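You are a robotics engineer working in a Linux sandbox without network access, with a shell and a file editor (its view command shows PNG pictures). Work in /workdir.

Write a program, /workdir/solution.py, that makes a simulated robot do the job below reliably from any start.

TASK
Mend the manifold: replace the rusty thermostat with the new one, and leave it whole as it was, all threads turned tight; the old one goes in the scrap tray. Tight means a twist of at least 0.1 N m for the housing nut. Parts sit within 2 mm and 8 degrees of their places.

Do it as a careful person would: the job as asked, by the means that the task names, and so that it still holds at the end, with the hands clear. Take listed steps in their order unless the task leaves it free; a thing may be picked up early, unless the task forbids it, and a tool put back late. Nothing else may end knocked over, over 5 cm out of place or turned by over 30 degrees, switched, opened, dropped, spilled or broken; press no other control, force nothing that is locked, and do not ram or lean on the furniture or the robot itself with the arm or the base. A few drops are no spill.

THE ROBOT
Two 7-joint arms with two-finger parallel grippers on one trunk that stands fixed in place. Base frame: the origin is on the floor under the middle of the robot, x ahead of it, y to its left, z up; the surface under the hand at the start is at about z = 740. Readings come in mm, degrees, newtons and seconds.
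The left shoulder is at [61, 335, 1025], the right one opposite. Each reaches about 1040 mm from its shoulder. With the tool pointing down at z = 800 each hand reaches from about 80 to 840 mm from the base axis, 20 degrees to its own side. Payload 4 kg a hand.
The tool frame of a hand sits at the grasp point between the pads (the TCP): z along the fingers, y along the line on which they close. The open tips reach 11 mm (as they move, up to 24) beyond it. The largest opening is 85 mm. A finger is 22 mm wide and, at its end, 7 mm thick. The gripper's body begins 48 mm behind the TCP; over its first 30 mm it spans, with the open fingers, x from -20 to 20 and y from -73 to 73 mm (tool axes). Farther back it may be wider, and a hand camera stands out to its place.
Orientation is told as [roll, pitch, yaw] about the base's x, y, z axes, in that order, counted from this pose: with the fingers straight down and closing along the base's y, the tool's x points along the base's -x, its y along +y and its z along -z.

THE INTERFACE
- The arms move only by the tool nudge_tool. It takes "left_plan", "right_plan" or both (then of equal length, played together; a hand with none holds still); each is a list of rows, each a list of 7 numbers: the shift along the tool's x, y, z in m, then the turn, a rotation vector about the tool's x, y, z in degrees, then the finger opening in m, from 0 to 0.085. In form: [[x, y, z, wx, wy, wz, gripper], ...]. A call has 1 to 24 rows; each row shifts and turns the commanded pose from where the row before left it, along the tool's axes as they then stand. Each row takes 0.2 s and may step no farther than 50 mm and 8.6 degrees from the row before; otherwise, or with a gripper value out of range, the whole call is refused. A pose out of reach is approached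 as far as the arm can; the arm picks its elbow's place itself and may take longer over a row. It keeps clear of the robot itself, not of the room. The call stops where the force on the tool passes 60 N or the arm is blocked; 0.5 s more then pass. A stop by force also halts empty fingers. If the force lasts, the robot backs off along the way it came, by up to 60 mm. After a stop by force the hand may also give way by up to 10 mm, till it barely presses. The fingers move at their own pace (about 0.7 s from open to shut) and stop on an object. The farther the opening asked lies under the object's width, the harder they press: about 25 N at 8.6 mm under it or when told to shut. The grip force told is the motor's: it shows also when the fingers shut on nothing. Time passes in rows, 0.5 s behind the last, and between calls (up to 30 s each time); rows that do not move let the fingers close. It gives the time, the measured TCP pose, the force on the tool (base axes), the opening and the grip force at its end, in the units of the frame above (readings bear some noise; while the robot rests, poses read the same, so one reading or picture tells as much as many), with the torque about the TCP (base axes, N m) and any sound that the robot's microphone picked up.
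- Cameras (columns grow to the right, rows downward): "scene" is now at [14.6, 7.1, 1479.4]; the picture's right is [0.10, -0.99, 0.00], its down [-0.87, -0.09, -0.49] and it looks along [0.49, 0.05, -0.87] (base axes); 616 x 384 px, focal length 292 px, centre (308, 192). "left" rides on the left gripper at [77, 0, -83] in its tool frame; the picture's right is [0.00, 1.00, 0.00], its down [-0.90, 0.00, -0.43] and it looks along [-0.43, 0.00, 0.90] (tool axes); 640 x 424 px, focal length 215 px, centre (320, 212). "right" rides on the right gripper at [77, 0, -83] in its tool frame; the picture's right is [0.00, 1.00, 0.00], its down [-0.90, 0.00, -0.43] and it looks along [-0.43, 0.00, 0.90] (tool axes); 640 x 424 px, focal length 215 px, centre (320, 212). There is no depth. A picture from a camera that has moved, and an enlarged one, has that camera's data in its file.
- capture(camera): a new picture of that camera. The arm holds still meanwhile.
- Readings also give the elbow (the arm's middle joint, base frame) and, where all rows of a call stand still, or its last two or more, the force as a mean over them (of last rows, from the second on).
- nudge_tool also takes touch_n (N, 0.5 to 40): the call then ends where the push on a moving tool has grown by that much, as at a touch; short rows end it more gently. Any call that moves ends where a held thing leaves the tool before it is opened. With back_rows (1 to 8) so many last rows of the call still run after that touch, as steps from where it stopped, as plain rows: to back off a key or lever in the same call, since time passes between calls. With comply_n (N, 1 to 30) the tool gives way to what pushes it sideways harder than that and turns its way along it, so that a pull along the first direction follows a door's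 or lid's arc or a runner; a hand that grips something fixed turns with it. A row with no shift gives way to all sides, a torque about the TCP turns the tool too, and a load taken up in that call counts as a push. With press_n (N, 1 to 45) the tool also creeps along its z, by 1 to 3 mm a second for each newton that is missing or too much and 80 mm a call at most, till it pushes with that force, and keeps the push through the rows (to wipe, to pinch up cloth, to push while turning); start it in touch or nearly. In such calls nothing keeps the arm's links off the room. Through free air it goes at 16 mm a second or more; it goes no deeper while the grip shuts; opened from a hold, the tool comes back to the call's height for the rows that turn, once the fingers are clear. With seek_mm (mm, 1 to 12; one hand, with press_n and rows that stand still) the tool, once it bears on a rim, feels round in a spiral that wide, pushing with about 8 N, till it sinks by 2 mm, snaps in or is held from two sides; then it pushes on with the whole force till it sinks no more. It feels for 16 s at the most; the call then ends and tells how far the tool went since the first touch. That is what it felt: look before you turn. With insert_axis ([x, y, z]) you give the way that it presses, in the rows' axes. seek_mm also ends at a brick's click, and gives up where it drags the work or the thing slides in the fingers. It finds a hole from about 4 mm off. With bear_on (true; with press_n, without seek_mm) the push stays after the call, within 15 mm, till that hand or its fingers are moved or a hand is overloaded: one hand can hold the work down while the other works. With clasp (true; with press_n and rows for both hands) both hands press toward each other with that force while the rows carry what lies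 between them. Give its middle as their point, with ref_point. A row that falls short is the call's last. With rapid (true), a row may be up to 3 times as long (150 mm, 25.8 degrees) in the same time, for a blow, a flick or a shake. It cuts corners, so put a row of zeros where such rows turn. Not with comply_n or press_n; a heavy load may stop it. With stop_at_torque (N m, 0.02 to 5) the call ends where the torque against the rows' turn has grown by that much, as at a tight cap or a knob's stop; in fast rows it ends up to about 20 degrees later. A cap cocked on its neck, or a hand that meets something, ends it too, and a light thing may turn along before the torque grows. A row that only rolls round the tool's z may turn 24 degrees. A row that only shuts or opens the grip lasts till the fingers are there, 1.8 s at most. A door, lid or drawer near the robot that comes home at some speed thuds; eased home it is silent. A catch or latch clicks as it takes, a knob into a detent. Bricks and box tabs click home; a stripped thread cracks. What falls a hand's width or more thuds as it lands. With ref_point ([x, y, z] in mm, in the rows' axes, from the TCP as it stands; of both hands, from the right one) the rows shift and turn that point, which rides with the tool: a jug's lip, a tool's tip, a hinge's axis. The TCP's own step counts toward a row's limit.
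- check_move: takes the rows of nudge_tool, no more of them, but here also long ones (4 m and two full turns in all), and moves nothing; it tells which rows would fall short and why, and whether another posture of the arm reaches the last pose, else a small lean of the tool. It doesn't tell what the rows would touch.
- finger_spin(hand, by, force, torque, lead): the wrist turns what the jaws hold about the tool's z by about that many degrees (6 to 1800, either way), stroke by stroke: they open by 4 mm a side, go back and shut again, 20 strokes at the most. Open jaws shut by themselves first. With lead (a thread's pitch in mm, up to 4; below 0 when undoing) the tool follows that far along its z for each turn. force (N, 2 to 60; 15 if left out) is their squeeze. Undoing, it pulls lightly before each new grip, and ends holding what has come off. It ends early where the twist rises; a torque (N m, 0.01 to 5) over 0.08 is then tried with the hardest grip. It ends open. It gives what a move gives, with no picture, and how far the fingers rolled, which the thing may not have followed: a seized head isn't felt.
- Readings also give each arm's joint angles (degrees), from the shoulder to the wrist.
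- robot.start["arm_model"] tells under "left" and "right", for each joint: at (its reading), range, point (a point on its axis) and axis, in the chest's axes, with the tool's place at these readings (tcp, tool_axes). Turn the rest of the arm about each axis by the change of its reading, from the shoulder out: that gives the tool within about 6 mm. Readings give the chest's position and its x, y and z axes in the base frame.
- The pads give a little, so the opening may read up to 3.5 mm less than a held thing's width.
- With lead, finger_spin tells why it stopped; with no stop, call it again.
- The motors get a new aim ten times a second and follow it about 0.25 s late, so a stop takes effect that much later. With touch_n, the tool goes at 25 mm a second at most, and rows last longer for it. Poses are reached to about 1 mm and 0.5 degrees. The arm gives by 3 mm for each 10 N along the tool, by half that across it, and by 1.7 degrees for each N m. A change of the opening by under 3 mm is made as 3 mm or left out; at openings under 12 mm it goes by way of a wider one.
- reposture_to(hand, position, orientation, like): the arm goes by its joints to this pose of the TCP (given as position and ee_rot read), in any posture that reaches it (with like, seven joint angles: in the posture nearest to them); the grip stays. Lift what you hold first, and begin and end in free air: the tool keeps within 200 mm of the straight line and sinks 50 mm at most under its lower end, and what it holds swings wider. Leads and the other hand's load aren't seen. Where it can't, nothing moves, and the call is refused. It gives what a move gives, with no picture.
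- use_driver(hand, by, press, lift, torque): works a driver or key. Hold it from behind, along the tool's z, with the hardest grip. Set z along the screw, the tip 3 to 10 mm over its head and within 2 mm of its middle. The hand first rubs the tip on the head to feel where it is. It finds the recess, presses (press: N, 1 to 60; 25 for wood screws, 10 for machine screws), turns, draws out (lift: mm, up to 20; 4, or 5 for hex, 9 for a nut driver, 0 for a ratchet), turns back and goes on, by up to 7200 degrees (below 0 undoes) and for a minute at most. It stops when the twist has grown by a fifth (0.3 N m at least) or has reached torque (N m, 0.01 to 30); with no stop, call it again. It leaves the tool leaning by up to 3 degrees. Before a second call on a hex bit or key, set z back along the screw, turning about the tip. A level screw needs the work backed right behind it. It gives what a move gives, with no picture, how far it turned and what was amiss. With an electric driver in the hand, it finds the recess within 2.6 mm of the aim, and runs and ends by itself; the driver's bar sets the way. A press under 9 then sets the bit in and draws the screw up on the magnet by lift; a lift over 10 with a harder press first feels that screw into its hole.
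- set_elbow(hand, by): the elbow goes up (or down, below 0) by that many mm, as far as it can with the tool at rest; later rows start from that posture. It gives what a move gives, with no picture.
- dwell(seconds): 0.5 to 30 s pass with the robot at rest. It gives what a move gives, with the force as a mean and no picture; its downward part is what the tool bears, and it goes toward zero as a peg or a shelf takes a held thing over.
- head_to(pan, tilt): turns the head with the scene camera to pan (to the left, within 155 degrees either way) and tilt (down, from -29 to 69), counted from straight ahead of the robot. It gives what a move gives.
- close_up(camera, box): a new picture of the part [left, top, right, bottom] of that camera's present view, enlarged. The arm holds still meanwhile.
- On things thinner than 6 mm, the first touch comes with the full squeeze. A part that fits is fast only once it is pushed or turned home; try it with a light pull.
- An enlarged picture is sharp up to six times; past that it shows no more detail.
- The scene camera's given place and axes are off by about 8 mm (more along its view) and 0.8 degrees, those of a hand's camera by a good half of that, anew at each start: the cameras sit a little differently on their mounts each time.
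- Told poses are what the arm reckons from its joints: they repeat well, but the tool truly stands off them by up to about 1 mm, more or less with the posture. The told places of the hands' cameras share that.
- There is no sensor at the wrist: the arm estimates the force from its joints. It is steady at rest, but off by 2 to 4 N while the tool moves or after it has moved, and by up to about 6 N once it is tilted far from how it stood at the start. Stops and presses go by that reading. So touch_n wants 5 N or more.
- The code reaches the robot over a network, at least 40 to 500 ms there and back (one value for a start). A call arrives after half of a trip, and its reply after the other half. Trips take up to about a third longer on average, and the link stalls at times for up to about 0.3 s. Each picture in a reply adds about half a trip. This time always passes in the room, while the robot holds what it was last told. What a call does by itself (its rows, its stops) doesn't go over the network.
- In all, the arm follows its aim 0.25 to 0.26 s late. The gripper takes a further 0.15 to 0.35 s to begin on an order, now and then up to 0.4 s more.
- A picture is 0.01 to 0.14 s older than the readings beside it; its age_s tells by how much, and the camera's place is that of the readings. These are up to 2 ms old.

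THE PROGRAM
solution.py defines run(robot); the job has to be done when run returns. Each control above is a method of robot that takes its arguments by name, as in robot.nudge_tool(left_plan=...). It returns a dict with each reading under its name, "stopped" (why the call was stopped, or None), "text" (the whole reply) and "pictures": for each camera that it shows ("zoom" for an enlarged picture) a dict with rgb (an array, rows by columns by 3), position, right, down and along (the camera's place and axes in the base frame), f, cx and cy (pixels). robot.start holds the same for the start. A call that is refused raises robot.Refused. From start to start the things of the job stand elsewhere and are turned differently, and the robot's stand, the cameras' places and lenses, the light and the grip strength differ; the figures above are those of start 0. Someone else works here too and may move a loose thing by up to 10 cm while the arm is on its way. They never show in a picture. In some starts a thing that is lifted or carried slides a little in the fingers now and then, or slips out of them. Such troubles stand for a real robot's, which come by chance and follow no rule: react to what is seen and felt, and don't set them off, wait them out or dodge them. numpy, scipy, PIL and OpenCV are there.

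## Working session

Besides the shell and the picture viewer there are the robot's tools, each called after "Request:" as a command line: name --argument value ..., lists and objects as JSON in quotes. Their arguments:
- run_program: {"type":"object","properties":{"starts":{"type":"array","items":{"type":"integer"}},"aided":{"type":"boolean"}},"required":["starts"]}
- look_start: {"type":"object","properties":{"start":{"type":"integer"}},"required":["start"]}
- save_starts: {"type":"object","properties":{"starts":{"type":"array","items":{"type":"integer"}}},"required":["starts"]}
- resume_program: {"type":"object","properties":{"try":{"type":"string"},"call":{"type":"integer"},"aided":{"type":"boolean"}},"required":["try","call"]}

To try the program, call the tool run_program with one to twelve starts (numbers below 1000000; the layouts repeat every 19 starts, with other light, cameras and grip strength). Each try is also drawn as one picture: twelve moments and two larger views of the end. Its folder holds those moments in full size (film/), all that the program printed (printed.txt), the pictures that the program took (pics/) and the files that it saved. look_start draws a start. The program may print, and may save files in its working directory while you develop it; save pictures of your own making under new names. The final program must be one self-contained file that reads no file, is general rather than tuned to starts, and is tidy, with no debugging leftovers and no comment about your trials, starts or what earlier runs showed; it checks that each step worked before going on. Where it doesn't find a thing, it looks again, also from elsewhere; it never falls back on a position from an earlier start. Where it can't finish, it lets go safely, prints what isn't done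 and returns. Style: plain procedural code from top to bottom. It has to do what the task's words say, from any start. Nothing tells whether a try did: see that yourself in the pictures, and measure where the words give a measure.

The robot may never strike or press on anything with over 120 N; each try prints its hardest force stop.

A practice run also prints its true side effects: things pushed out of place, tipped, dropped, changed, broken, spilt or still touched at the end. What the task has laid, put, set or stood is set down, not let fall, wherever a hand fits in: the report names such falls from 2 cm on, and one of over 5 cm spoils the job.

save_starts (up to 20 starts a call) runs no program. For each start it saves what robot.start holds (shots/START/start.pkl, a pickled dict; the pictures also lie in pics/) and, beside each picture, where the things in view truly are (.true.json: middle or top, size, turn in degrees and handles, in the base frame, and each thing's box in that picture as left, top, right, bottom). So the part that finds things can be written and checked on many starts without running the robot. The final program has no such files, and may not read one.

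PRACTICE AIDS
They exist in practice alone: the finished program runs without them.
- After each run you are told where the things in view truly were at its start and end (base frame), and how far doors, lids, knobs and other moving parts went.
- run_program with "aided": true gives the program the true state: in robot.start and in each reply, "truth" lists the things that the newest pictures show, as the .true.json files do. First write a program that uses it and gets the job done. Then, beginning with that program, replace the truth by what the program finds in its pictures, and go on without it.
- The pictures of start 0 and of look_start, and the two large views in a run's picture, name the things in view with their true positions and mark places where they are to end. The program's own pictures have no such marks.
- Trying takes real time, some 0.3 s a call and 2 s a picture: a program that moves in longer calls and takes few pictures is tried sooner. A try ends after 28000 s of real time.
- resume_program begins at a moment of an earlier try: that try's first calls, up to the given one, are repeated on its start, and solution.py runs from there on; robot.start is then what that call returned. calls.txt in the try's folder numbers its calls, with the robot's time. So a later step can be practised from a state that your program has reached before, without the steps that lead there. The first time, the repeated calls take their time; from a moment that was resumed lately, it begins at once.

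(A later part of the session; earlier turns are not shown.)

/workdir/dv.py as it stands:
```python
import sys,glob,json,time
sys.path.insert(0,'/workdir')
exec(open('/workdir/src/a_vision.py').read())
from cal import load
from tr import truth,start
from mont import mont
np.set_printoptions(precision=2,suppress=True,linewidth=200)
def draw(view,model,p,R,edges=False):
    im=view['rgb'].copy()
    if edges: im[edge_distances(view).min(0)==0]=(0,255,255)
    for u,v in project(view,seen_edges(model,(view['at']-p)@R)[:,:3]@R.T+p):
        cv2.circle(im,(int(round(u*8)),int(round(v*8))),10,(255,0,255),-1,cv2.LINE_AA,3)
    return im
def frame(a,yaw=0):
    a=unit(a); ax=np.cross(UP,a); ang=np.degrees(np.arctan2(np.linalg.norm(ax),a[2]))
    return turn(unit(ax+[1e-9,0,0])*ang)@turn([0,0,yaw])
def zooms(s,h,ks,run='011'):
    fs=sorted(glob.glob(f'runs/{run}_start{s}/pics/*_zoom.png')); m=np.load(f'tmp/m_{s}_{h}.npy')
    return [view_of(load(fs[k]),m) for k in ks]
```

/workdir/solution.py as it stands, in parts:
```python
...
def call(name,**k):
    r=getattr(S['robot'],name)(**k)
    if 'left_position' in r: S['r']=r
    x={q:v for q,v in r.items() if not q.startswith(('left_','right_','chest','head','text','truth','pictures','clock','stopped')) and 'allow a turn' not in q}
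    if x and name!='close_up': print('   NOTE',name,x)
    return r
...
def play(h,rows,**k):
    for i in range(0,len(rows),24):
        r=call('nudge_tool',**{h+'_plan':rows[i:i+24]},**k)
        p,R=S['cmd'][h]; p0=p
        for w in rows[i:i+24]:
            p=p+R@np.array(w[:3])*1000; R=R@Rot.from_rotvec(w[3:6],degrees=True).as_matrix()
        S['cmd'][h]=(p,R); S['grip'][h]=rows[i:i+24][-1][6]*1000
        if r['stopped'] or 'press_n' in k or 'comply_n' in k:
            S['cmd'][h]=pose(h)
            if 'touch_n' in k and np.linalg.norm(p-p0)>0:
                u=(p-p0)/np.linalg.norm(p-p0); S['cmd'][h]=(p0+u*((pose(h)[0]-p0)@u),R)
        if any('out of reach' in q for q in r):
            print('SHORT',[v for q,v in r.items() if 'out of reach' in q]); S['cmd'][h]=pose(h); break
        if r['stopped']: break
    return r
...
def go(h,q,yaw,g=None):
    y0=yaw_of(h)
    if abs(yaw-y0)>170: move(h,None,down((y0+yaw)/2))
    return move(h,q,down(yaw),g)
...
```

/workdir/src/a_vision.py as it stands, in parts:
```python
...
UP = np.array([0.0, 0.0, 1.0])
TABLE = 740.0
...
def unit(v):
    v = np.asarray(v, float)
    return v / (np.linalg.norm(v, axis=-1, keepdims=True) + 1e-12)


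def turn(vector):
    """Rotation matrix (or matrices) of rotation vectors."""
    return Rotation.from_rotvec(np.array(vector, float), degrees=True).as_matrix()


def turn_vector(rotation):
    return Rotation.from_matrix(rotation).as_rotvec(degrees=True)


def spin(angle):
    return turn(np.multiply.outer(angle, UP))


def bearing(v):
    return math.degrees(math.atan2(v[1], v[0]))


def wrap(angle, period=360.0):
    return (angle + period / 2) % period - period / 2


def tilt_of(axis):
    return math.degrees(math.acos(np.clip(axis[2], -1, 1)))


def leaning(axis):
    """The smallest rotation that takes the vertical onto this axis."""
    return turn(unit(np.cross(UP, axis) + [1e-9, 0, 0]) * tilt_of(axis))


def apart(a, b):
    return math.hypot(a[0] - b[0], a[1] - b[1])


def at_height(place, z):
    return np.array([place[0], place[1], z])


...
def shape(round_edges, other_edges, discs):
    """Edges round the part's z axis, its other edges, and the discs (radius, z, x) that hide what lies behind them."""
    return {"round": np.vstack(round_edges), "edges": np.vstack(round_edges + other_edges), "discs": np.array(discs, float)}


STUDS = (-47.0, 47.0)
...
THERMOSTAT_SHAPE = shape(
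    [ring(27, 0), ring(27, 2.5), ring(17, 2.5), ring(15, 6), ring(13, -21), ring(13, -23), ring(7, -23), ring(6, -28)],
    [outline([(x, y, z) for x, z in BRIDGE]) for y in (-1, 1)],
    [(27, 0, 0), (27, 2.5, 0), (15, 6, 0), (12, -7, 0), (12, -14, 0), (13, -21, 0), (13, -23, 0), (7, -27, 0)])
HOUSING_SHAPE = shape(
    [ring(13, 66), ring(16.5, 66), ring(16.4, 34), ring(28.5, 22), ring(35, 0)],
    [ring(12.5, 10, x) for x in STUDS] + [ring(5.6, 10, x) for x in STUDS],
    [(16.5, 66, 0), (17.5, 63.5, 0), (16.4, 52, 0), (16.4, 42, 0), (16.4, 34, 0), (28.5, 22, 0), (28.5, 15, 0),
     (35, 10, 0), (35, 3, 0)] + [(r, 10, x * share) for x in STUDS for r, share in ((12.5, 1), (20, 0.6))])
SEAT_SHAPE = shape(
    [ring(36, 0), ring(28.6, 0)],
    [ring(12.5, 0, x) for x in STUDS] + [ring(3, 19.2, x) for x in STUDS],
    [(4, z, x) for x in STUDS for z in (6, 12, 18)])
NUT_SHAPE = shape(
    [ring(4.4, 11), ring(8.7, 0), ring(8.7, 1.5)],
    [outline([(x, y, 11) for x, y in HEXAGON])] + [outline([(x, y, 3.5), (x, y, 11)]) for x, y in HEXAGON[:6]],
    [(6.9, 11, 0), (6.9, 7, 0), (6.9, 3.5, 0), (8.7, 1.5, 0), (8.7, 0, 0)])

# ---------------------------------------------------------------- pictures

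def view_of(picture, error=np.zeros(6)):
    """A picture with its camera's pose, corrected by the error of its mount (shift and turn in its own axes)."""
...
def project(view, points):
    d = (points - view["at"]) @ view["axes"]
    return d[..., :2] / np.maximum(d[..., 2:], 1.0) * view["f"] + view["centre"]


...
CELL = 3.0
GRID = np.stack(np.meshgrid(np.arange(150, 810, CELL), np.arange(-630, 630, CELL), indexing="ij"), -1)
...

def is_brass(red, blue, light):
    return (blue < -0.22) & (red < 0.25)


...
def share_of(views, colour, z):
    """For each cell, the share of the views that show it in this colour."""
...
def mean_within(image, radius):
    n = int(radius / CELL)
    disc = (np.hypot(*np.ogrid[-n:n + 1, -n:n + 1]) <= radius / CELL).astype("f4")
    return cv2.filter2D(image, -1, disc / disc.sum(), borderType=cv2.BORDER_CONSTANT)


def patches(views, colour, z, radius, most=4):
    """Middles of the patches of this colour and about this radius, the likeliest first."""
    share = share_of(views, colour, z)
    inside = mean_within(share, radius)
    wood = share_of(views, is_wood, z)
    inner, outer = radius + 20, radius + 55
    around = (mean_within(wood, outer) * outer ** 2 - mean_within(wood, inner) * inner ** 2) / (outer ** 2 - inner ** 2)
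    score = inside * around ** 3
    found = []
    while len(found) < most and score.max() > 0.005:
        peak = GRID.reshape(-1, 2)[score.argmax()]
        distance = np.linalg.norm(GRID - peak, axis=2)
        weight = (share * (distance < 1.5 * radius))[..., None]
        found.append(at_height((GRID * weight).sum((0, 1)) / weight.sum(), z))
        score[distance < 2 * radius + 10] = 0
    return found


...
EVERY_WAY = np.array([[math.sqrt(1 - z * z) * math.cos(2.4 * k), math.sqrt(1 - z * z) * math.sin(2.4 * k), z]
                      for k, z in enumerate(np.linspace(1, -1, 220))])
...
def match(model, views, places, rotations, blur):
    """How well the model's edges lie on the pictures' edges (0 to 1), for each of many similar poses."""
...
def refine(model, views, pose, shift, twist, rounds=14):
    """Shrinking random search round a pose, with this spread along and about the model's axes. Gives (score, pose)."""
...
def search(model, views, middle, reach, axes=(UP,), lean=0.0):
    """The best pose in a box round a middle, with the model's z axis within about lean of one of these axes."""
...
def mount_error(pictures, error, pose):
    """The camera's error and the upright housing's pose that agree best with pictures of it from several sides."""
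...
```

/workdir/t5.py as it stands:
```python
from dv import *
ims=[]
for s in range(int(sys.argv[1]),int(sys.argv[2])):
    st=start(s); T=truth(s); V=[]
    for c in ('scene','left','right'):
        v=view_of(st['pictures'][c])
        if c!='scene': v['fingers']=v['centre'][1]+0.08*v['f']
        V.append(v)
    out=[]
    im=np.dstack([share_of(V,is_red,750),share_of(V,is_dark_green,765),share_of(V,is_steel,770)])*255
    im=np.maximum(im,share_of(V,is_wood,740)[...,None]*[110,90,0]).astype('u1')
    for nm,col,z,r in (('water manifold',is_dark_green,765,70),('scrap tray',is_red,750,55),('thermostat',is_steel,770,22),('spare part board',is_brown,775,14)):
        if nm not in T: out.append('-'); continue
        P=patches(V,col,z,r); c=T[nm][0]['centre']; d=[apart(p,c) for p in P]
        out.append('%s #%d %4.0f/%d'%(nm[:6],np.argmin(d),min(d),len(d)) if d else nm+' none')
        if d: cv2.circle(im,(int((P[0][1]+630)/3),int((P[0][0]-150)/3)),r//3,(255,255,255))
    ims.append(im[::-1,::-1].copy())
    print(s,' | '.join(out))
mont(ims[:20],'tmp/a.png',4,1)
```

View /workdir/tmp/a.png

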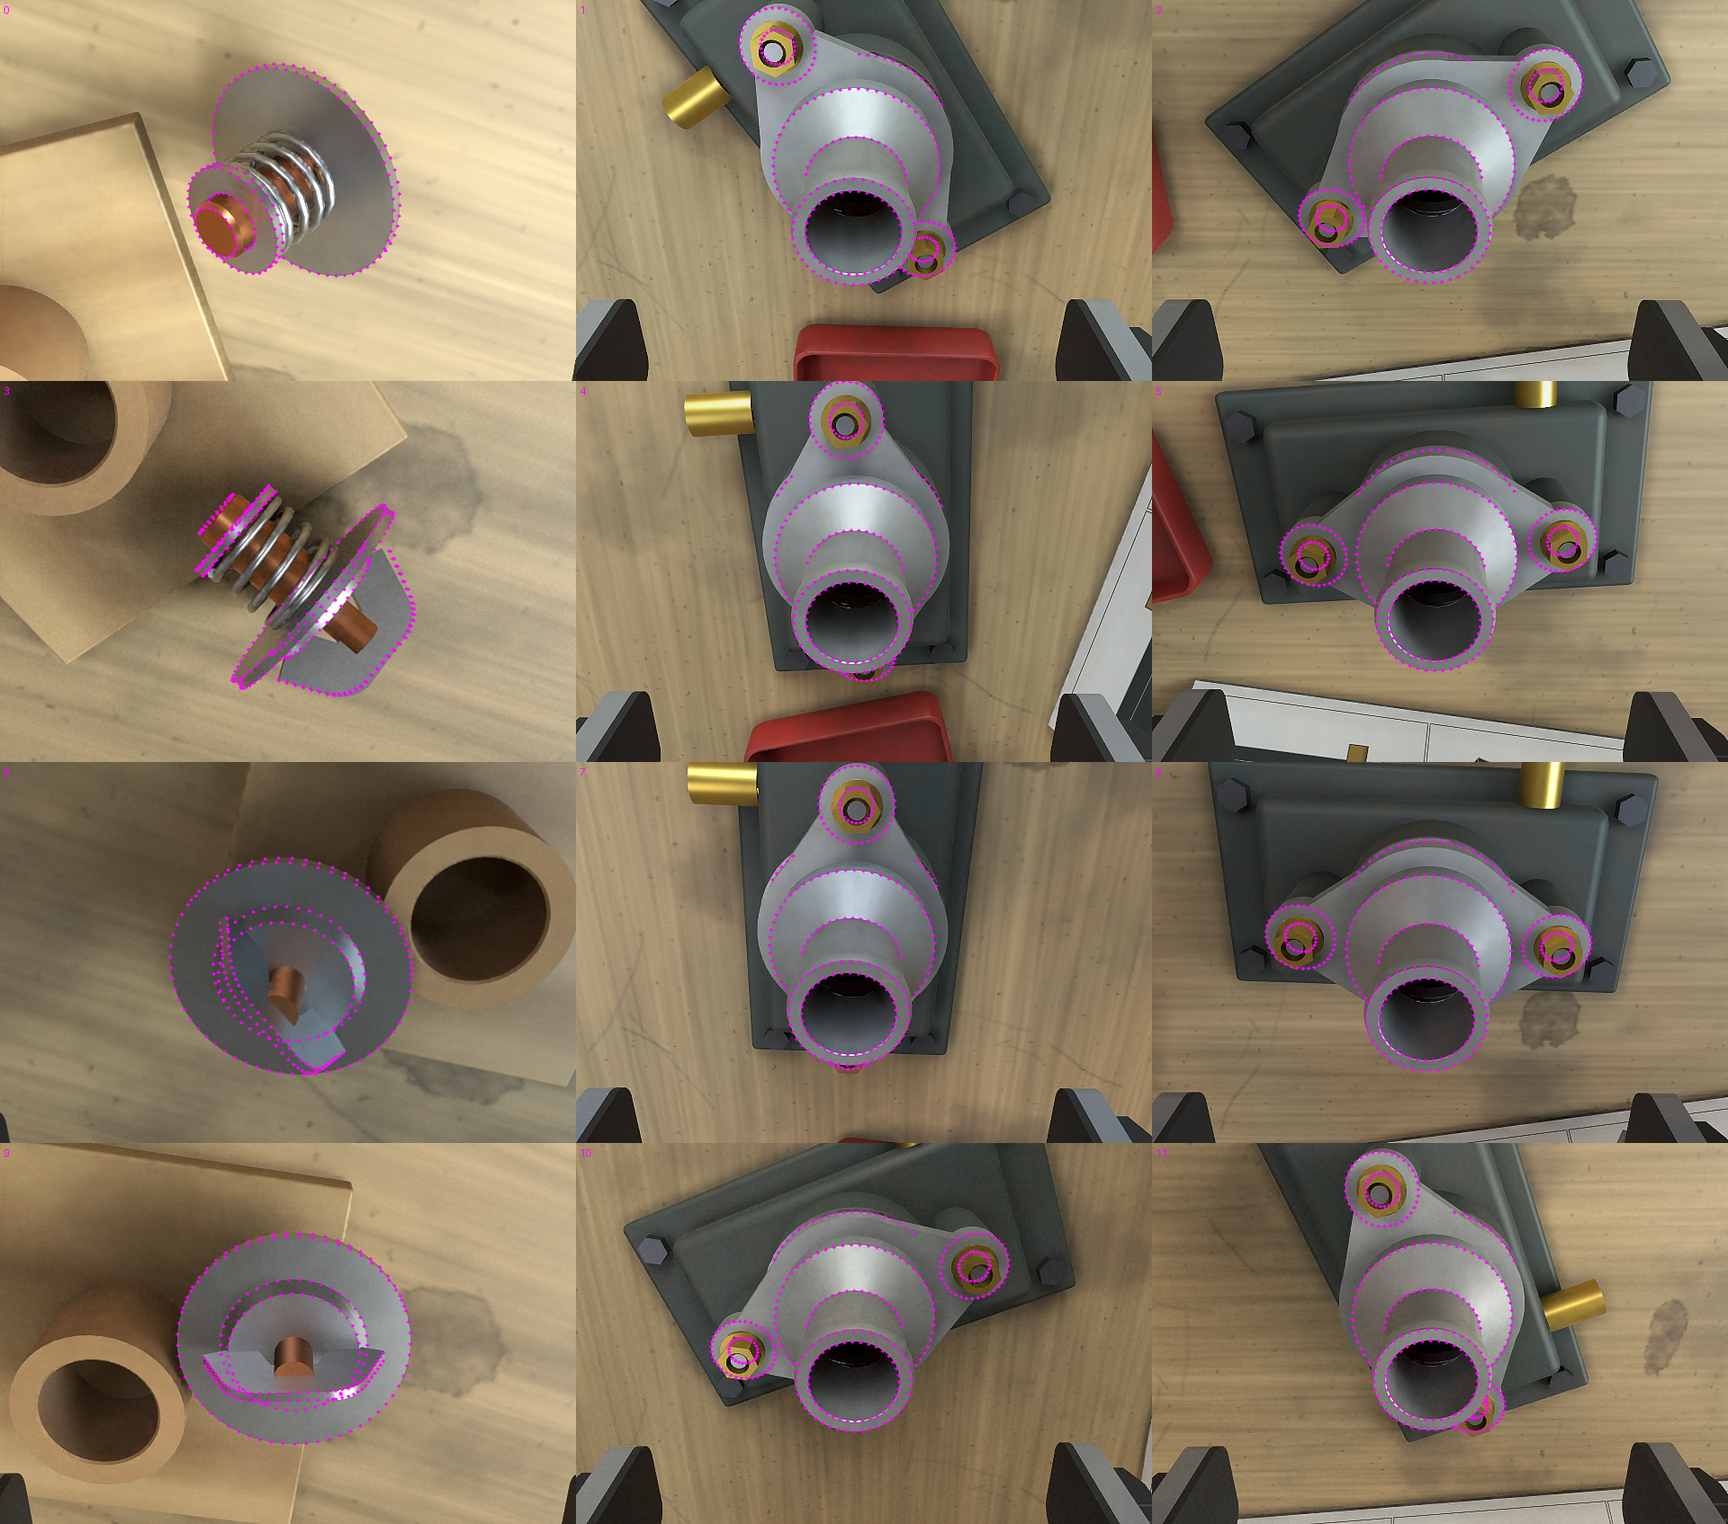

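```bash
cd /workdir && cat > src/b_motion.py <<'EOF'


# ---------------------------------------------------------------- moving the arms

FINGERS_DOWN = np.diag([-1.0, 1.0, -1.0])
SIDE = {"left": 1, "right": -1}
CLEAR = TABLE + 185  # a hand and its load pass over everything on the table at this height
STATE = {}


class Trouble(Exception):
    """A step has not worked."""


def call(control, **arguments):
    STATE["reading"] = getattr(STATE["robot"], control)(**arguments)
    return STATE["reading"]


def tool_pose(hand):
    angles = STATE["reading"][hand + "_ee_rot"]
    rotation = Rotation.from_euler("xyz", angles, degrees=True).as_matrix() @ FINGERS_DOWN
    return np.array(STATE["reading"][hand + "_position"], float), rotation


def width(hand):
    return STATE["reading"][hand + "_width"]


def downward(place, yaw):
    return np.array(place, float), spin(yaw) @ FINGERS_DOWN


def yaw_of(tool):
    return bearing(tool[1][:, 1]) - 90


def raised(pose, by):
    return pose[0] + UP * by, pose[1]


def rows_between(start, end, opening, step):
    """Rows of a straight move, rounded as the robot rounds them, and the pose that they lead to."""
    (place, rotation), twist = start, turn_vector(start[1].T @ end[1])
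    length = np.linalg.norm(end[0] - place)
    count = max(1, math.ceil(np.linalg.norm(twist) / 22))
    only_roll = math.hypot(*twist[:2]) < 0.15 and length < 1.2 * count
    if not only_roll:
        count = max(1, math.ceil(np.linalg.norm(twist) / 8), math.ceil(length / step))
    rows = []
    for share in np.arange(1, count + 1) / count:
        shift = np.round((start[0] + (end[0] - start[0]) * share - place) @ rotation, 1)
        swing = np.round(turn_vector(rotation.T @ start[1] @ turn(twist * share)), 1) * (UP if only_roll else 1)
        rows.append([*(shift / 1000).tolist(), *swing.tolist(), opening / 1000])
        place, rotation = place + rotation @ shift, rotation @ turn(swing)
    return rows, (place, rotation)


def move(hand, *stops, step=40.0, touch=None):
    """Go through the stops, each a pose or an opening of the jaws. Tells whether a touch ended the move."""
    start = aim = STATE["aim"][hand]
    rows = []
    for stop in stops:
        if np.isscalar(stop):
            STATE["jaws"][hand] = stop
            rows.append([0, 0, 0, 0, 0, 0, stop / 1000])
        else:
            more, aim = rows_between(aim, stop, STATE["jaws"][hand], step)
            rows += more
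    for first in range(0, len(rows), 24):
        reply = call("nudge_tool", **{hand + "_plan": rows[first:first + 24]}, **({"touch_n": touch} if touch else {}))
        short = any("out of reach" in key for key in reply)
        if reply["stopped"] or short:
            break
    touched = "changed by as much as was asked" in (reply["stopped"] or "")
    if touched:
        way = unit(aim[0] - start[0])
        aim = start[0] + way * ((tool_pose(hand)[0] - start[0]) @ way), aim[1]
    elif reply["stopped"] or short:
        aim = tool_pose(hand)
    STATE["aim"][hand] = aim
    if reply.get("heard") or short or (reply["stopped"] and not touched): log(hand, "NOTE", reply.get("heard"), reply["stopped"], [v for k, v in reply.items() if "out of reach" in k])  #DEV
    load = STATE["load"][hand]
    if load and width(hand) < load["width"] - 4:
        STATE["load"][hand] = None
        raise Trouble(f"the {load['part']['name']} slipped out of the fingers")
    if short or (reply["stopped"] and not touched):
        raise Trouble(f"the {hand} arm did not get there ({reply['stopped'] or 'out of reach'})")
    return touched


def shoulder(hand):
    return np.array(STATE["robot"].start["arm_model"][hand]["point"][1])[:2]


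def wrist_for(hand, tool):
    """The last joint's likely angle at this pose, and the turn about the vertical that keeps it farthest from its ends."""
    now = STATE["aim"][hand]
    swing = wrap(bearing(tool[0][:2] - shoulder(hand)) - bearing(now[0][:2] - shoulder(hand)))
    unturned = STATE["reading"][hand + "_joint angles"][6] + SIDE[hand] * swing
    angle = wrap(unturned - SIDE[hand] * (yaw_of(tool) - yaw_of(now)))
    return angle, SIDE[hand] * (unturned - angle)


def easiest(hand, tools):
    """Which of these tool poses suits the wrist best."""
    return int(np.argmin([max(abs(angle), 70) + 0.1 * abs(by) for angle, by in (wrist_for(hand, tool) for tool in tools)]))


def easy_yaw(hand, place):
    """The yaw that puts the wrist in the middle of its range over this place."""
    return SIDE[hand] * wrist_for(hand, downward(place, 0))[0]


def fly(hand, tool, opening=None):
    """Up, over and down to a pose in free air."""
    now = STATE["aim"][hand]
    by = wrist_for(hand, tool)[1]
    if apart(now[0], tool[0]) < 10 and abs(by) < 20:
        stops = [tool]
    else:
        up, over = (at_height(place, max(place[2], CLEAR)) for place in (now[0], tool[0]))
        stops = [(up, now[1])] if up[2] > now[0][2] else []
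        stops += [downward(up + (over - up) * share, yaw_of(now) + by * share) for share in (0.5, 1)] + [tool]
    move(hand, *stops, *([] if opening in (None, STATE["jaws"][hand]) else [opening]))


def go_home(hand):
    place = np.array([380, 440 * SIDE[hand], TABLE + 300])
    fly(hand, downward(place, easy_yaw(hand, place)))


# ---------------------------------------------------------------- looking with the hands

def wide_view(hand):
    return hand_view(hand, call("capture", camera=hand)["pictures"][hand])


def hand_view(hand, picture):
    view = view_of(picture, STATE["error"][hand])
    return dict(view, fingers=view["centre"][1] + 0.08 * view["f"])


def close_up(hand, place, radius):
    """An enlarged picture round a place, taken once the arm has settled."""
    call("dwell", seconds=0.5)
    (tool, rotation), lens = tool_pose(hand), STATE["lens"][hand]
    view = dict(lens, at=tool + rotation @ lens["at"], axes=rotation @ lens["axes"])
    size = np.array(lens["rgb"].shape[1::-1])
    half = size * min(0.5, radius * view["f"] / max((place - view["at"]) @ view["axes"][:, 2], 1) / size[1])
    middle = np.clip(project(view, place), half, size - half)
    box = [round(float(x)) for x in (*(middle - half), *(middle + half))]
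    return call("close_up", camera=hand, box=box)["pictures"]["zoom"]


def look(hand, place, radius):
    return view_of(close_up(hand, place, radius), STATE["error"][hand])


def hover(hand, place, yaw=None, height=CLEAR, back=0.0):
    """Bring the hand over a place, as near as it reaches; with back, the camera rather than the fingers."""
    yaw = easy_yaw(hand, place) if yaw is None else yaw
    tool, rotation = downward(at_height(place, height), yaw)
    arm = (tool - rotation[:, 0] * back)[:2] - shoulder(hand)
    farthest = 690 - 0.6 * max(height - CLEAR, 0)
    fly(hand, (at_height(shoulder(hand) + unit(arm) * np.clip(np.linalg.norm(arm), 270, farthest), height), rotation))


def look_round(hand, place):
    """Wide views from high over a place, in three directions."""
    yaw, views = easy_yaw(hand, place), []
    for by in (-60, 0, 60):
        hover(hand, place, yaw + by, TABLE + 320)
        views.append(wide_view(hand))
    return views


def likely_places(hand, colour, z, radius, near):
    """Places to look for a thing: where it should be, then patches of its colour seen from there and from elsewhere."""
    if near is not None:
        yield near
    lookouts = [(x, y * SIDE[hand]) for y in (150, 380, -80) for x in (380, 560)]
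    for lookout in ([] if near is None else [near]) + lookouts:
        found = patches(look_round(hand, lookout), colour, z, radius)
        yield from (place for place in found if apart(place, shoulder(hand)) < 720)
EOF
cat > src/c_job.py <<'EOF'


# ---------------------------------------------------------------- the things

SEAT_Z = TABLE + 72
PITCH = 1.25
GOOD_FIT = 0.45

# size: radius of its patch of colour; frame: radius of a close-up; middle and grip: heights of its middle and of the
# TCP over its origin; across: the tool's yaw on it; widths: what the jaws may read on it; flank: how it is taken when it lies
NUT = {"name": "nut", "shape": NUT_SHAPE, "colour": is_brass, "size": 8, "frame": 20, "middle": 5.5, "grip": 28.0,
       "across": 0, "symmetry": 60, "opening": 24, "widths": (11.5, 15.3)}
HOUSING = {"name": "housing", "shape": HOUSING_SHAPE, "colour": is_steel, "size": 35, "frame": 62, "middle": 30, "grip": 61.0,
           "across": 90, "symmetry": 180, "opening": 55, "widths": (30, 36)}
NEW = {"name": "new thermostat", "shape": THERMOSTAT_SHAPE, "colour": is_steel, "size": 22, "frame": 40, "middle": 0, "grip": 32.5,
       "across": 0, "symmetry": 180, "opening": 28, "widths": (9, 14),
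       "flank": {"z": 1.2, "back": 10.0, "opening": 68, "widths": (50, 56), "lying": 59}}
RUSTY = dict(NEW, name="rusty thermostat", colour=is_brown)


def compose(a, b):
    return a[0] + a[1] @ b[0], a[1] @ b[1]


def inverse(pose):
    return -pose[0] @ pose[1], pose[1].T


def middle_of(part, pose):
    return pose[0] + pose[1][:, 2] * part["middle"]


def upright(rotation):
    return leaning(rotation[:, 2]).T @ rotation


def twins(rotation, symmetry):
    return rotation @ spin(np.arange(0.0, 360, symmetry))


def twin_nearest(pose, rotation, symmetry):
    return pose[0], max(twins(pose[1], symmetry), key=lambda twin: twin[:, 0] @ rotation[:, 0])


def resting_height(part, rotation):
    return -(part["shape"]["edges"][:, :3] @ rotation[2]).min()


def steady(part, views, fit):
    """A fit that is nearly upright is made again as an upright one."""
    if tilt_of(fit[1][1][:, 2]) > 3:
        return fit
    return refine(part["shape"], views, (fit[1][0], upright(fit[1][1])), 0.5, [0, 0, 1])


def locate(hand, part, near):
    """A loose part's pose, however it lies."""
    for place in likely_places(hand, part["colour"], TABLE + part["size"], part["size"], near):
        yaw = easy_yaw(hand, place)
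        for by in (0, 70):
            hover(hand, place, yaw + by)
            views = [look(hand, place, part["frame"] + 20)]
            reach = np.array([1, 1, 0.7]) * (8 + part["size"] / 2)
            fit = search(part["shape"], views, place - UP * part["middle"], reach, lean=2)
            if fit[0] < 0.65:
                fit = max(fit, search(part["shape"], views, place, reach, EVERY_WAY, 5), key=lambda f: f[0])
            score, pose = steady(part, views, fit)
            log(hand, "locate", part["name"], place, fit=(score, pose), part=part)  #DEV
            if score > GOOD_FIT:
                return pose
    raise Trouble(f"the {part['name']} is nowhere to be seen")


def find_manifold(hand, model, near):
    """The pose of the seat, or of the housing on it, seen from over it."""
    for place in likely_places(hand, is_dark_green, TABLE + 25, 70, near):
        hover(hand, place, back=60)
        place = at_height(place, SEAT_Z)
        score, pose = search(model, [look(hand, place + UP * 15, 85)], place, [45, 45, 0])
        log(hand, "manifold", fit=(score, pose))  #DEV
        if score > GOOD_FIT:
            return pose
    raise Trouble("the manifold is nowhere to be seen")


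def calibrate(hand, near):
    """Learn how this hand's camera sits, from the housing on the manifold. Gives the housing's pose."""
    for place in likely_places(hand, is_dark_green, TABLE + 25, 70, near):
        yaw, place = easy_yaw(hand, place), at_height(place, SEAT_Z)
        hover(hand, place, yaw, CLEAR + 60)
        pictures = [close_up(hand, place + UP * 30, 100)]
        score, pose = search(HOUSING_SHAPE, [view_of(pictures[0])], place, [50, 50, 12], lean=1)
        log(hand, "first", fit=(score, pose))  #DEV
        if score < GOOD_FIT:
            continue
        place = at_height(pose[0], SEAT_Z)
        aside = spin(yaw)[:, 1] * 45
        for by, shift in ((-80, 0), (0, aside), (80, 0)):
            hover(hand, place + shift, yaw + by)
            pictures.append(close_up(hand, place + UP * 30, 70))
            STATE["table"].append(wide_view(hand))
        error, pose = mount_error(pictures, np.zeros(6), (place, upright(pose[1])))
        scores = [match(HOUSING_SHAPE, [view_of(picture, error)], pose[0][None], pose[1][None], 0.3)[0] for picture in pictures]
        log(hand, "calibrated", error, np.array(scores), fit=(min(scores), pose), part=HOUSING)  #DEV
        if min(scores) > GOOD_FIT:
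            STATE["error"][hand] = error
            return pose
    raise Trouble("the manifold is nowhere to be seen")


def distance_to(mask):
    return cv2.distanceTransform(np.pad(~mask, 1).astype("u1"), cv2.DIST_L2, 5)[1:-1, 1:-1] * CELL


def free_spot(hand, near, room, sideways=0.0):
    """A bare place on the table close to near, with this much room round it and that far to both sides of the arm."""
    views = STATE["table"]
    clearance = distance_to(mean_within(share_of(views, is_wood, TABLE), 5) < 0.45)
    clearance = np.minimum(clearance, distance_to(mean_within(share_of(views, is_white, TABLE), 20) > 0.8) - 60)
    for place, radius in STATE["taken"]:
        clearance = np.minimum(clearance, np.linalg.norm(GRID - place[:2], axis=2) - radius)
    arm = GRID - shoulder(hand)
    least = clearance
    for way in (-sideways, sideways):
        cells = ((GRID + way * unit(arm)[..., ::-1] * [-1, 1] - GRID[0, 0]) / CELL).astype("f4")
        least = np.minimum(least, cv2.remap(clearance.astype("f4"), cells[..., 1], cells[..., 0], cv2.INTER_NEAREST))
    strain = np.maximum(np.abs(np.linalg.norm(arm, axis=2) - 450) - 140, 0)
    cost = np.linalg.norm(GRID - near[:2], axis=2) + 30 * (np.maximum(room - least, 0) + strain) - 2 * np.minimum(least, room + 25)
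    log(hand, "spot", GRID.reshape(-1, 2)[cost.argmin()], least.ravel()[cost.argmin()], room)  #DEV
    return at_height(GRID.reshape(-1, 2)[cost.argmin()], TABLE)


# ---------------------------------------------------------------- picking and placing

def hold(hand, part, pose):
    STATE["load"][hand] = {"part": part, "pose": compose(inverse(tool_pose(hand)), pose), "width": width(hand)}


def let_go(hand, opening, back=35):
    STATE["load"][hand] = None
    place, rotation = STATE["aim"][hand]
    move(hand, opening, (place - rotation[:, 2] * back, rotation), step=12)


def grasp(hand, part, pose, tools_for, opening, widths):
    """Take a part with the easiest of the tool poses that tools_for gives for its pose, after a last look from close by."""
    choice = easiest(hand, tools_for(pose))
    place, rotation = tools_for(pose)[choice]
    fly(hand, (place - rotation[:, 2] * 45, rotation), opening)
    views = [look(hand, middle_of(part, pose), part["frame"])]
    score, pose = steady(part, views, max((refine(part["shape"], views, pose, shift, 2) for shift in (0.7, 1.5, 3)), key=lambda f: f[0]))
    log(hand, "last look", fit=(score, pose), part=part)  #DEV
    if score < GOOD_FIT:
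        raise Trouble(f"the {part['name']} is no longer where it was")
    place, rotation = tools_for(pose)[choice]
    move(hand, (place - rotation[:, 2] * 30, rotation))
    blocked = move(hand, (place, rotation), step=5, touch=10)
    if not blocked:
        move(hand, 0)
    log(hand, "grasp", blocked)  #DEV
    if blocked or not widths[0] < width(hand) < widths[1]:
        let_go(hand, opening, 45)
        raise Trouble(f"the jaws missed the {part['name']}")
    hold(hand, part, pose)
    move(hand, raised(STATE["aim"][hand], 36), step=6)


def grasp_top(hand, part, pose):
    def tools_for(pose):
        place = pose[0] + pose[1][:, 2] * part["grip"]
        return [(place, twin @ spin(part["across"]) @ FINGERS_DOWN) for twin in twins(pose[1], part["symmetry"])]

    grasp(hand, part, pose, tools_for, part["opening"], part["widths"])


def grasp_flank(hand, part, pose, lean=None):
    """Take a lying part across its level diameter: straight down, or leaning toward its top with the camera on that side."""
    flank = part["flank"]

    def tools_for(pose):
        axis = pose[1][:, 2]
        rotations = [turn(unit(np.cross(UP, axis)) * (lean or 0)) @ spin(bearing(axis) + by) @ FINGERS_DOWN
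                     for by in ((180, 0) if lean is None else (180,))]
        return [(pose[0] + axis * flank["z"] - rotation[:, 2] * flank["back"], rotation) for rotation in rotations]

    grasp(hand, part, pose, tools_for, flank["opening"], flank["widths"])


def check_load(hand):
    """See how the part sits in the fingers now."""
    load = STATE["load"][hand]
    part, expected = load["part"], compose(tool_pose(hand), load["pose"])
    views = [look(hand, middle_of(part, expected), part["frame"])]
    fits = [refine(part["shape"], views, raised(expected, -sunk), 1.5, 2.5) for sunk in (0, 0, 3, 6, 9)]
    score, pose = steady(part, views, max(fits, key=lambda f: f[0]))
    log(hand, "load", (pose[0] - expected[0]) @ tool_pose(hand)[1], turn_vector(pose[1] @ expected[1].T) @ tool_pose(hand)[1], fit=(score, pose), part=part)  #DEV
    if score > 0.35:
        load["pose"] = compose(inverse(tool_pose(hand)), pose)


def lower(hand, place, rotations, entry=0.0):
    """Lower the held part to a place, in the easiest of these rotations, till it touches; the last stretch of
    the way (entry) has to be straight. Tells how far over the place it has stopped."""
    load = STATE["load"][hand]
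    goal = place, rotations[easiest(hand, [compose((place, rotation), inverse(load["pose"])) for rotation in rotations])]

    def tool(height):
        return raised(compose(goal, inverse(load["pose"])), height)

    fly(hand, tool(entry + 22))
    check_load(hand)
    move(hand, tool(entry + 13))
    if not move(hand, tool(entry + 3), step=3, touch=6):
        lag = (STATE["aim"][hand][0] - tool_pose(hand)[0]) * [1, 1, 0]
        move(hand, (tool(entry + 1.5)[0] + lag, tool(0)[1]))
        move(hand, raised(STATE["aim"][hand], -entry - 8), step=1.5, touch=6)
    gap = tool_pose(hand)[0] - tool(0)[0]
    log(hand, "lowered", gap)  #DEV
    return gap[2]


def set_down(hand, spot, rotations, opening):
    """Put the held part on the table or in the tray and let go. Gives its pose."""
    load = STATE["load"][hand]
    gap = lower(hand, spot + UP * resting_height(load["part"], rotations[0]), rotations)
    pose = compose(tool_pose(hand), load["pose"])
    let_go(hand, opening)
    return pose


def turn_up(hand, part, pose):
    """One step toward standing a lying part up. It is first laid across the arm on a free spot, where the
    hand can lean; there it is turned from upside down onto its side, and from its side onto its foot."""
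    flank, axis = part["flank"], pose[1][:, 2]
    tilt = tilt_of(axis)
    spot = free_spot(hand, pose[0], 55, 90)
    across = bearing(spot[:2] - shoulder(hand)) - 90 * SIDE[hand]
    ready = apart(pose[0], spot) < 60 and abs(wrap(bearing(axis) - across)) < 30
    if ready:
        after = 0 if tilt < 100 else flank["lying"]
        grasp_flank(hand, part, pose, 0.35 * (tilt - after))
    else:
        after = flank["lying"] if tilt < 100 else tilt
        grasp_flank(hand, part, pose)
    rotation = spin(across - bearing(axis)) @ turn(unit(np.cross(axis, UP)) * (tilt - after)) @ pose[1]
    return middle_of(part, set_down(hand, pose[0] * [1, 1, 0] + UP * TABLE if ready else spot, [rotation], flank["opening"]))


def fetch(hand, part, near, like=None):
    """Find a loose part, stand it up if need be and take it by its top."""
    for _ in range(6):
        pose = locate(hand, part, near)
        if tilt_of(pose[1][:, 2]) < 25:
            return grasp_top(hand, part, pose if like is None else twin_nearest(pose, like, part["symmetry"]))
        if "flank" not in part:
            break
        near = turn_up(hand, part, pose)
    raise Trouble(f"the {part['name']} will not stand up")


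# ---------------------------------------------------------------- the nuts

def stud_at(seat, x):
    return seat[0] + seat[1][:, 0] * x


def nut_on_stud(hand, seat, x):
    """The pose of the nut on this stud, or None."""
    place, views = stud_at(seat, x) + UP * 17, []
    yaw = easy_yaw(hand, place)
    outward = bearing(place - seat[0]) + 180
    for by in sorted((-90, -45, 0, 45, 90), key=lambda by: abs(wrap(outward + by - yaw)))[:2]:
        hover(hand, place, outward + by)
        views.append(look(hand, place, 28))
    score, pose = search(NUT_SHAPE, views, place, [2, 2, 9])
    log(hand, "nut on stud", fit=(score, pose), part=NUT)  #DEV
    return pose if score > GOOD_FIT else None


def stroke_middle(hand, seat, place):
    """The yaw round which the jaws can turn a nut by 30 degrees either way without meeting the housing."""
    yaws = bearing(seat[1][:, 0]) + np.array([0, 180])
    return yaws[easiest(hand, [downward(place, yaw) for yaw in yaws])]


def grip_nut(hand, pose, middle, way):
    """Shut the jaws on the flats of a nut on its stud, with room for a stroke this way (1 undoes). Gives their yaw."""
    yaw = middle + way * (wrap(way * (bearing(pose[1][:, 0]) - middle) + 6, 60) - 6)
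    tool = downward(pose[0] + UP * NUT["grip"], yaw)
    fly(hand, raised(tool, 58), 20)
    if move(hand, tool, step=5, touch=10):
        let_go(hand, 20, 58)
        raise Trouble("the jaws met something over the nut")
    move(hand, 0)
    check_nut_grip(hand)
    return yaw


def check_nut_grip(hand):
    if not NUT["widths"][0] < width(hand) < NUT["widths"][1]:
        log(hand, "bad grip")  #DEV
        let_go(hand, 20, 58)
        raise Trouble("the jaws lost the nut's flats")


def comes_off(hand, yaw):
    """Turn the nut to this yaw under a light pull. Tells whether it has left its stud."""
    before = tool_pose(hand)[0][2]
    move(hand, downward(STATE["aim"][hand][0] + UP * 3.3, yaw))
    log(hand, "pull", tool_pose(hand)[0][2] - before)  #DEV
    return tool_pose(hand)[0][2] - before > 2.2


def unscrew(hand, seat, pose):
    """Turn a nut off its stud and keep it in the jaws."""
    middle = stroke_middle(hand, seat, pose[0])
    grip_nut(hand, pose, middle, 1)
    place, rise = pose[0] + UP * NUT["grip"], pose[0][2] - seat[0][2] - 10
    while rise < 9.5:
        if rise < 6.5:
            move(hand, downward(place, middle + 30))
        elif comes_off(hand, middle + 30):
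            hold(hand, NUT, (tool_pose(hand)[0] - UP * NUT["grip"], spin(middle + 30)))
            return move(hand, raised(STATE["aim"][hand], 15), step=4)
        place, rise = place + UP * PITCH / 6, rise + PITCH / 6
        move(hand, 20, downward(place, middle - 30), 0)
        check_nut_grip(hand)
    let_go(hand, 20, 58)
    raise Trouble("the nut does not come off")


def start_nut(hand, seat, x):
    """Set the held nut on its stud and turn it till its thread has caught."""
    place = stud_at(seat, x) + UP * 17.5
    middle = stroke_middle(hand, seat, place)
    rotation = upright(spin(middle + 30) @ FINGERS_DOWN @ STATE["load"][hand]["pose"][1])
    for _ in range(3):
        if lower(hand, place, [rotation], 2) < 1.2:
            break
        move(hand, raised(STATE["aim"][hand], 8))
    nut = compose(tool_pose(hand), STATE["load"][hand]["pose"])
    move(hand, compose((nut[0], spin(-60)), compose((-nut[0], np.eye(3)), STATE["aim"][hand])), step=1)
    let_go(hand, 20, 58)


def tighten(hand, seat, pose):
    """Run a nut down till it levers the shut jaws apart: that takes their squeeze times half its corners' span, over 0.15 N m."""
    middle = stroke_middle(hand, seat, pose[0])
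    yaw = grip_nut(hand, pose, middle, -1)
    place, flats = pose[0] + UP * NUT["grip"], min(width(hand), 13.0)
    while place[2] > seat[0][2] + 10 + NUT["grip"] - 1.2:
        if yaw < middle - 28:
            yaw = middle + 30
            move(hand, 20, downward(place, yaw), 0)
            check_nut_grip(hand)
        by = min(20, yaw - middle + 30)
        yaw, place = yaw - by, place - UP * PITCH * by / 360
        move(hand, downward(place, yaw))
        if width(hand) > flats + 1.0:
            log(hand, "tight", place[2] - NUT["grip"], STATE["reading"][hand + "_moment"])  #DEV
            let_go(hand, 19, 58)
            return True
    let_go(hand, 20, 58)
    return False


# ---------------------------------------------------------------- the job

def retry(hand, step, *arguments):
    """Do a step, which looks at how things stand first, again after trouble."""
    for attempt in range(6):
        try:
            return step(hand, *arguments)
        except Trouble as trouble:
            print("Trouble:", trouble)
            if attempt == 5:
                raise


def park(hand, room):
    load = STATE["load"][hand]
    spot = free_spot(hand, STATE["seat"][0], room)
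    STATE["taken"].append((spot, room - 10))
    return set_down(hand, spot, [upright(compose(tool_pose(hand), load["pose"])[1])], load["part"]["opening"])


def find_tray(hand, near):
    for place in likely_places(hand, is_red, TABLE + 10, 55, near):
        hover(hand, place, height=CLEAR + 80, back=60)
        for tray in patches([wide_view(hand)], is_red, TABLE + 10, 55, 1):
            if apart(tray, place) < 30:
                return tray
    raise Trouble("the scrap tray is nowhere to be seen")


def job():
    views = STATE["table"]
    go_home("left")
    manifold = next(iter(patches(views, is_dark_green, TABLE + 25, 70)), None)
    spare = next(iter(patches(views, is_steel, TABLE + 30, 22)), None)
    tray = next(iter(patches(views, is_red, TABLE + 10, 55)), None)
    go_home("right")
    seat = calibrate("left", manifold)
    go_home("left")
    seat = STATE["seat"] = calibrate("right", seat[0])
    STATE["taken"].append((seat[0], 95))
    STATE["taken"] += [(cup, 80) for cup in patches(views, is_brown, TABLE + 35, 14) if spare is not None and apart(cup, spare) < 130]
    nuts = []
    for x in STUDS:
        unscrew("right", seat, nut_on_stud("right", seat, x))
        nuts.append(park("right", 35))
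    grasp_top("right", HOUSING, seat)
    housing = park("right", 68)
    grasp_top("right", RUSTY, (seat[0] - UP * 3, seat[1]))
    tray = find_tray("right", tray)
    set_down("right", at_height(tray, TABLE + 4), twins(np.eye(3), 30), 28)
    go_home("right")
    fetch("left", NEW, spare)
    there = find_manifold("left", SEAT_SHAPE, seat[0])
    lower("left", there[0] - UP * 3, twins(there[1], 180), 3)
    let_go("left", 28)
    locate("left", NEW, there[0])
    go_home("left")
    fetch("right", HOUSING, middle_of(HOUSING, housing), housing[1])
    seat = twin_nearest(find_manifold("right", SEAT_SHAPE, seat[0]), seat[1], 180)
    lower("right", seat[0], [seat[1]], 20)
    let_go("right", 55)
    find_manifold("right", HOUSING_SHAPE, seat[0])
    for x, nut in zip(STUDS, nuts):
        fetch("right", NUT, middle_of(NUT, nut))
        start_nut("right", seat, x)
        tighten("right", seat, nut_on_stud("right", seat, x))
        nut_on_stud("right", seat, x)
    go_home("right")


def begin(robot):
    STATE.update(robot=robot, reading=robot.start, aim={}, jaws={}, load={}, error={}, lens={}, taken=[])
    pictures = robot.start["pictures"]
    STATE["table"] = [view_of(pictures["scene"])]
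    for hand in SIDE:
        place, rotation = STATE["aim"][hand] = tool_pose(hand)
        STATE["jaws"][hand], STATE["load"][hand], STATE["error"][hand] = 85, None, np.zeros(6)
        view = hand_view(hand, pictures[hand])
        STATE["lens"][hand] = dict(view, at=(view["at"] - place) @ rotation, axes=rotation.T @ view["axes"])
        STATE["table"].append(view)


def run(robot):
    begin(robot)
    job()
EOF
cat > src/d_dev.py <<'EOF'


np.set_printoptions(precision=2, suppress=True, linewidth=250)
def log(hand, *what, fit=None, part=None):
    r = STATE["reading"]; extra = ""
    if fit:
        p, R = fit[1]
        extra = "score %.2f at %s tilt %.1f yaw %.1f" % (fit[0], p, tilt_of(R[:, 2]), bearing(R[:, 0]))
        name = part and {"nut": "housing nut", "housing": "thermostat housing", "new thermostat": "thermostat"}.get(part["name"], part["name"])
        ts = [t for t in r.get("truth", []) if t["name"] == name and "centre" in t]
        if ts:
            c = p + R[:, 2] * {"nut": 5.5, "housing": 33}.get(part["name"], -4)
            t = min(ts, key=lambda t: np.linalg.norm(t["centre"] - c))
            extra += " | off %s tilt %s dyaw %.0f" % (c - t["centre"], t["tilt"], wrap(bearing(R[:, 0]) - t["yaw"] - (30 if part["name"] == "nut" else 0), part["symmetry"]))
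    print("%6.1f %s" % (r["clock"], hand[0]), *[np.round(w, 2) if isinstance(w, (float, np.floating)) else w for w in what], extra, "| w", r[hand + "_width"], "g", r[hand + "_grip_force"], "J", [round(j) for j in r[hand + "_joint angles"]], flush=True)
EOF
python3 - <<'EOF'
s=open('/workdir/src/a_vision.py').read()
s=s.replace('''def is_brass(''','''def is_white(red, blue, light):
    return (blue > 0.13) & (light > -0.2)


def is_brass(''')
s=s.replace('''        peak = GRID.reshape(-1, 2)[score.argmax()]
        distance = np.linalg.norm(GRID - peak, axis=2)
        weight = (share * (distance < 1.5 * radius))[..., None]
        found.append(at_height((GRID * weight).sum((0, 1)) / weight.sum(), z))
        score[distance < 2 * radius + 10] = 0
''','''        middle = GRID.reshape(-1, 2)[score.argmax()]
        score[np.linalg.norm(GRID - middle, axis=2) < 2 * radius + 10] = 0
        for _ in range(3):
            weight = (share * (np.linalg.norm(GRID - middle, axis=2) < 1.6 * radius))[..., None]
            middle = (GRID * weight).sum((0, 1)) / weight.sum()
        found.append(at_height(middle, z))
''')
open('/workdir/src/a_vision.py','w').write(s)
EOF
cat > mk.sh <<'EOF'
#!/bin/bash
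cd /workdir && cat src/a_vision.py src/b_motion.py src/c_job.py src/d_dev.py $1 > solution.py && python3 -c "import solution"
EOF
chmod +x mk.sh && ./mk.sh && python3 t5.py 0 38 | awk '{print $4,$8,$12}' | tr '\n' ';'
```

```text
11/4 6/4 14/4;11/4 4/4 6/4;3/4 6/4 8/4;7/4 4/4 6/4;6/4 thermo spare;14/4 9/4 3/4;1/4 3/4 4/4;8/4 6/4 9/4;18/4 5/4 8/4;7/4 10/4 18/4;5/4 5/4 2/4;6/4 8/4 10/4;14/4 3/4 7/4;1/4 5/4 9/4;9/4 4/4 2/4;18/4 5/4 13/4;4/4 12/4 3/4;5/4 thermo spare;4/4 9/4 8/4;5/4 4/4 11/4;13/4 15/4 19/4;8/4 10/4 3/4;7/4 5/4 4/4;6/4 3/4 7/4;18/4 2/4 5/4;5/4 7/4 4/4;5/4 3/4 8/4;13/4 10/4 8/4;8/4 0/4 3/4;11/4 4/4 5/4;18/4 5/4 14/4;7/4 9/4 12/4;5/4 3/4 10/4;7/4 1/4 12/4;17/4 9/4 8/4;4/4 2/4 7/4;7/4 3/4 5/4;2/4 7/4 2/4;
```

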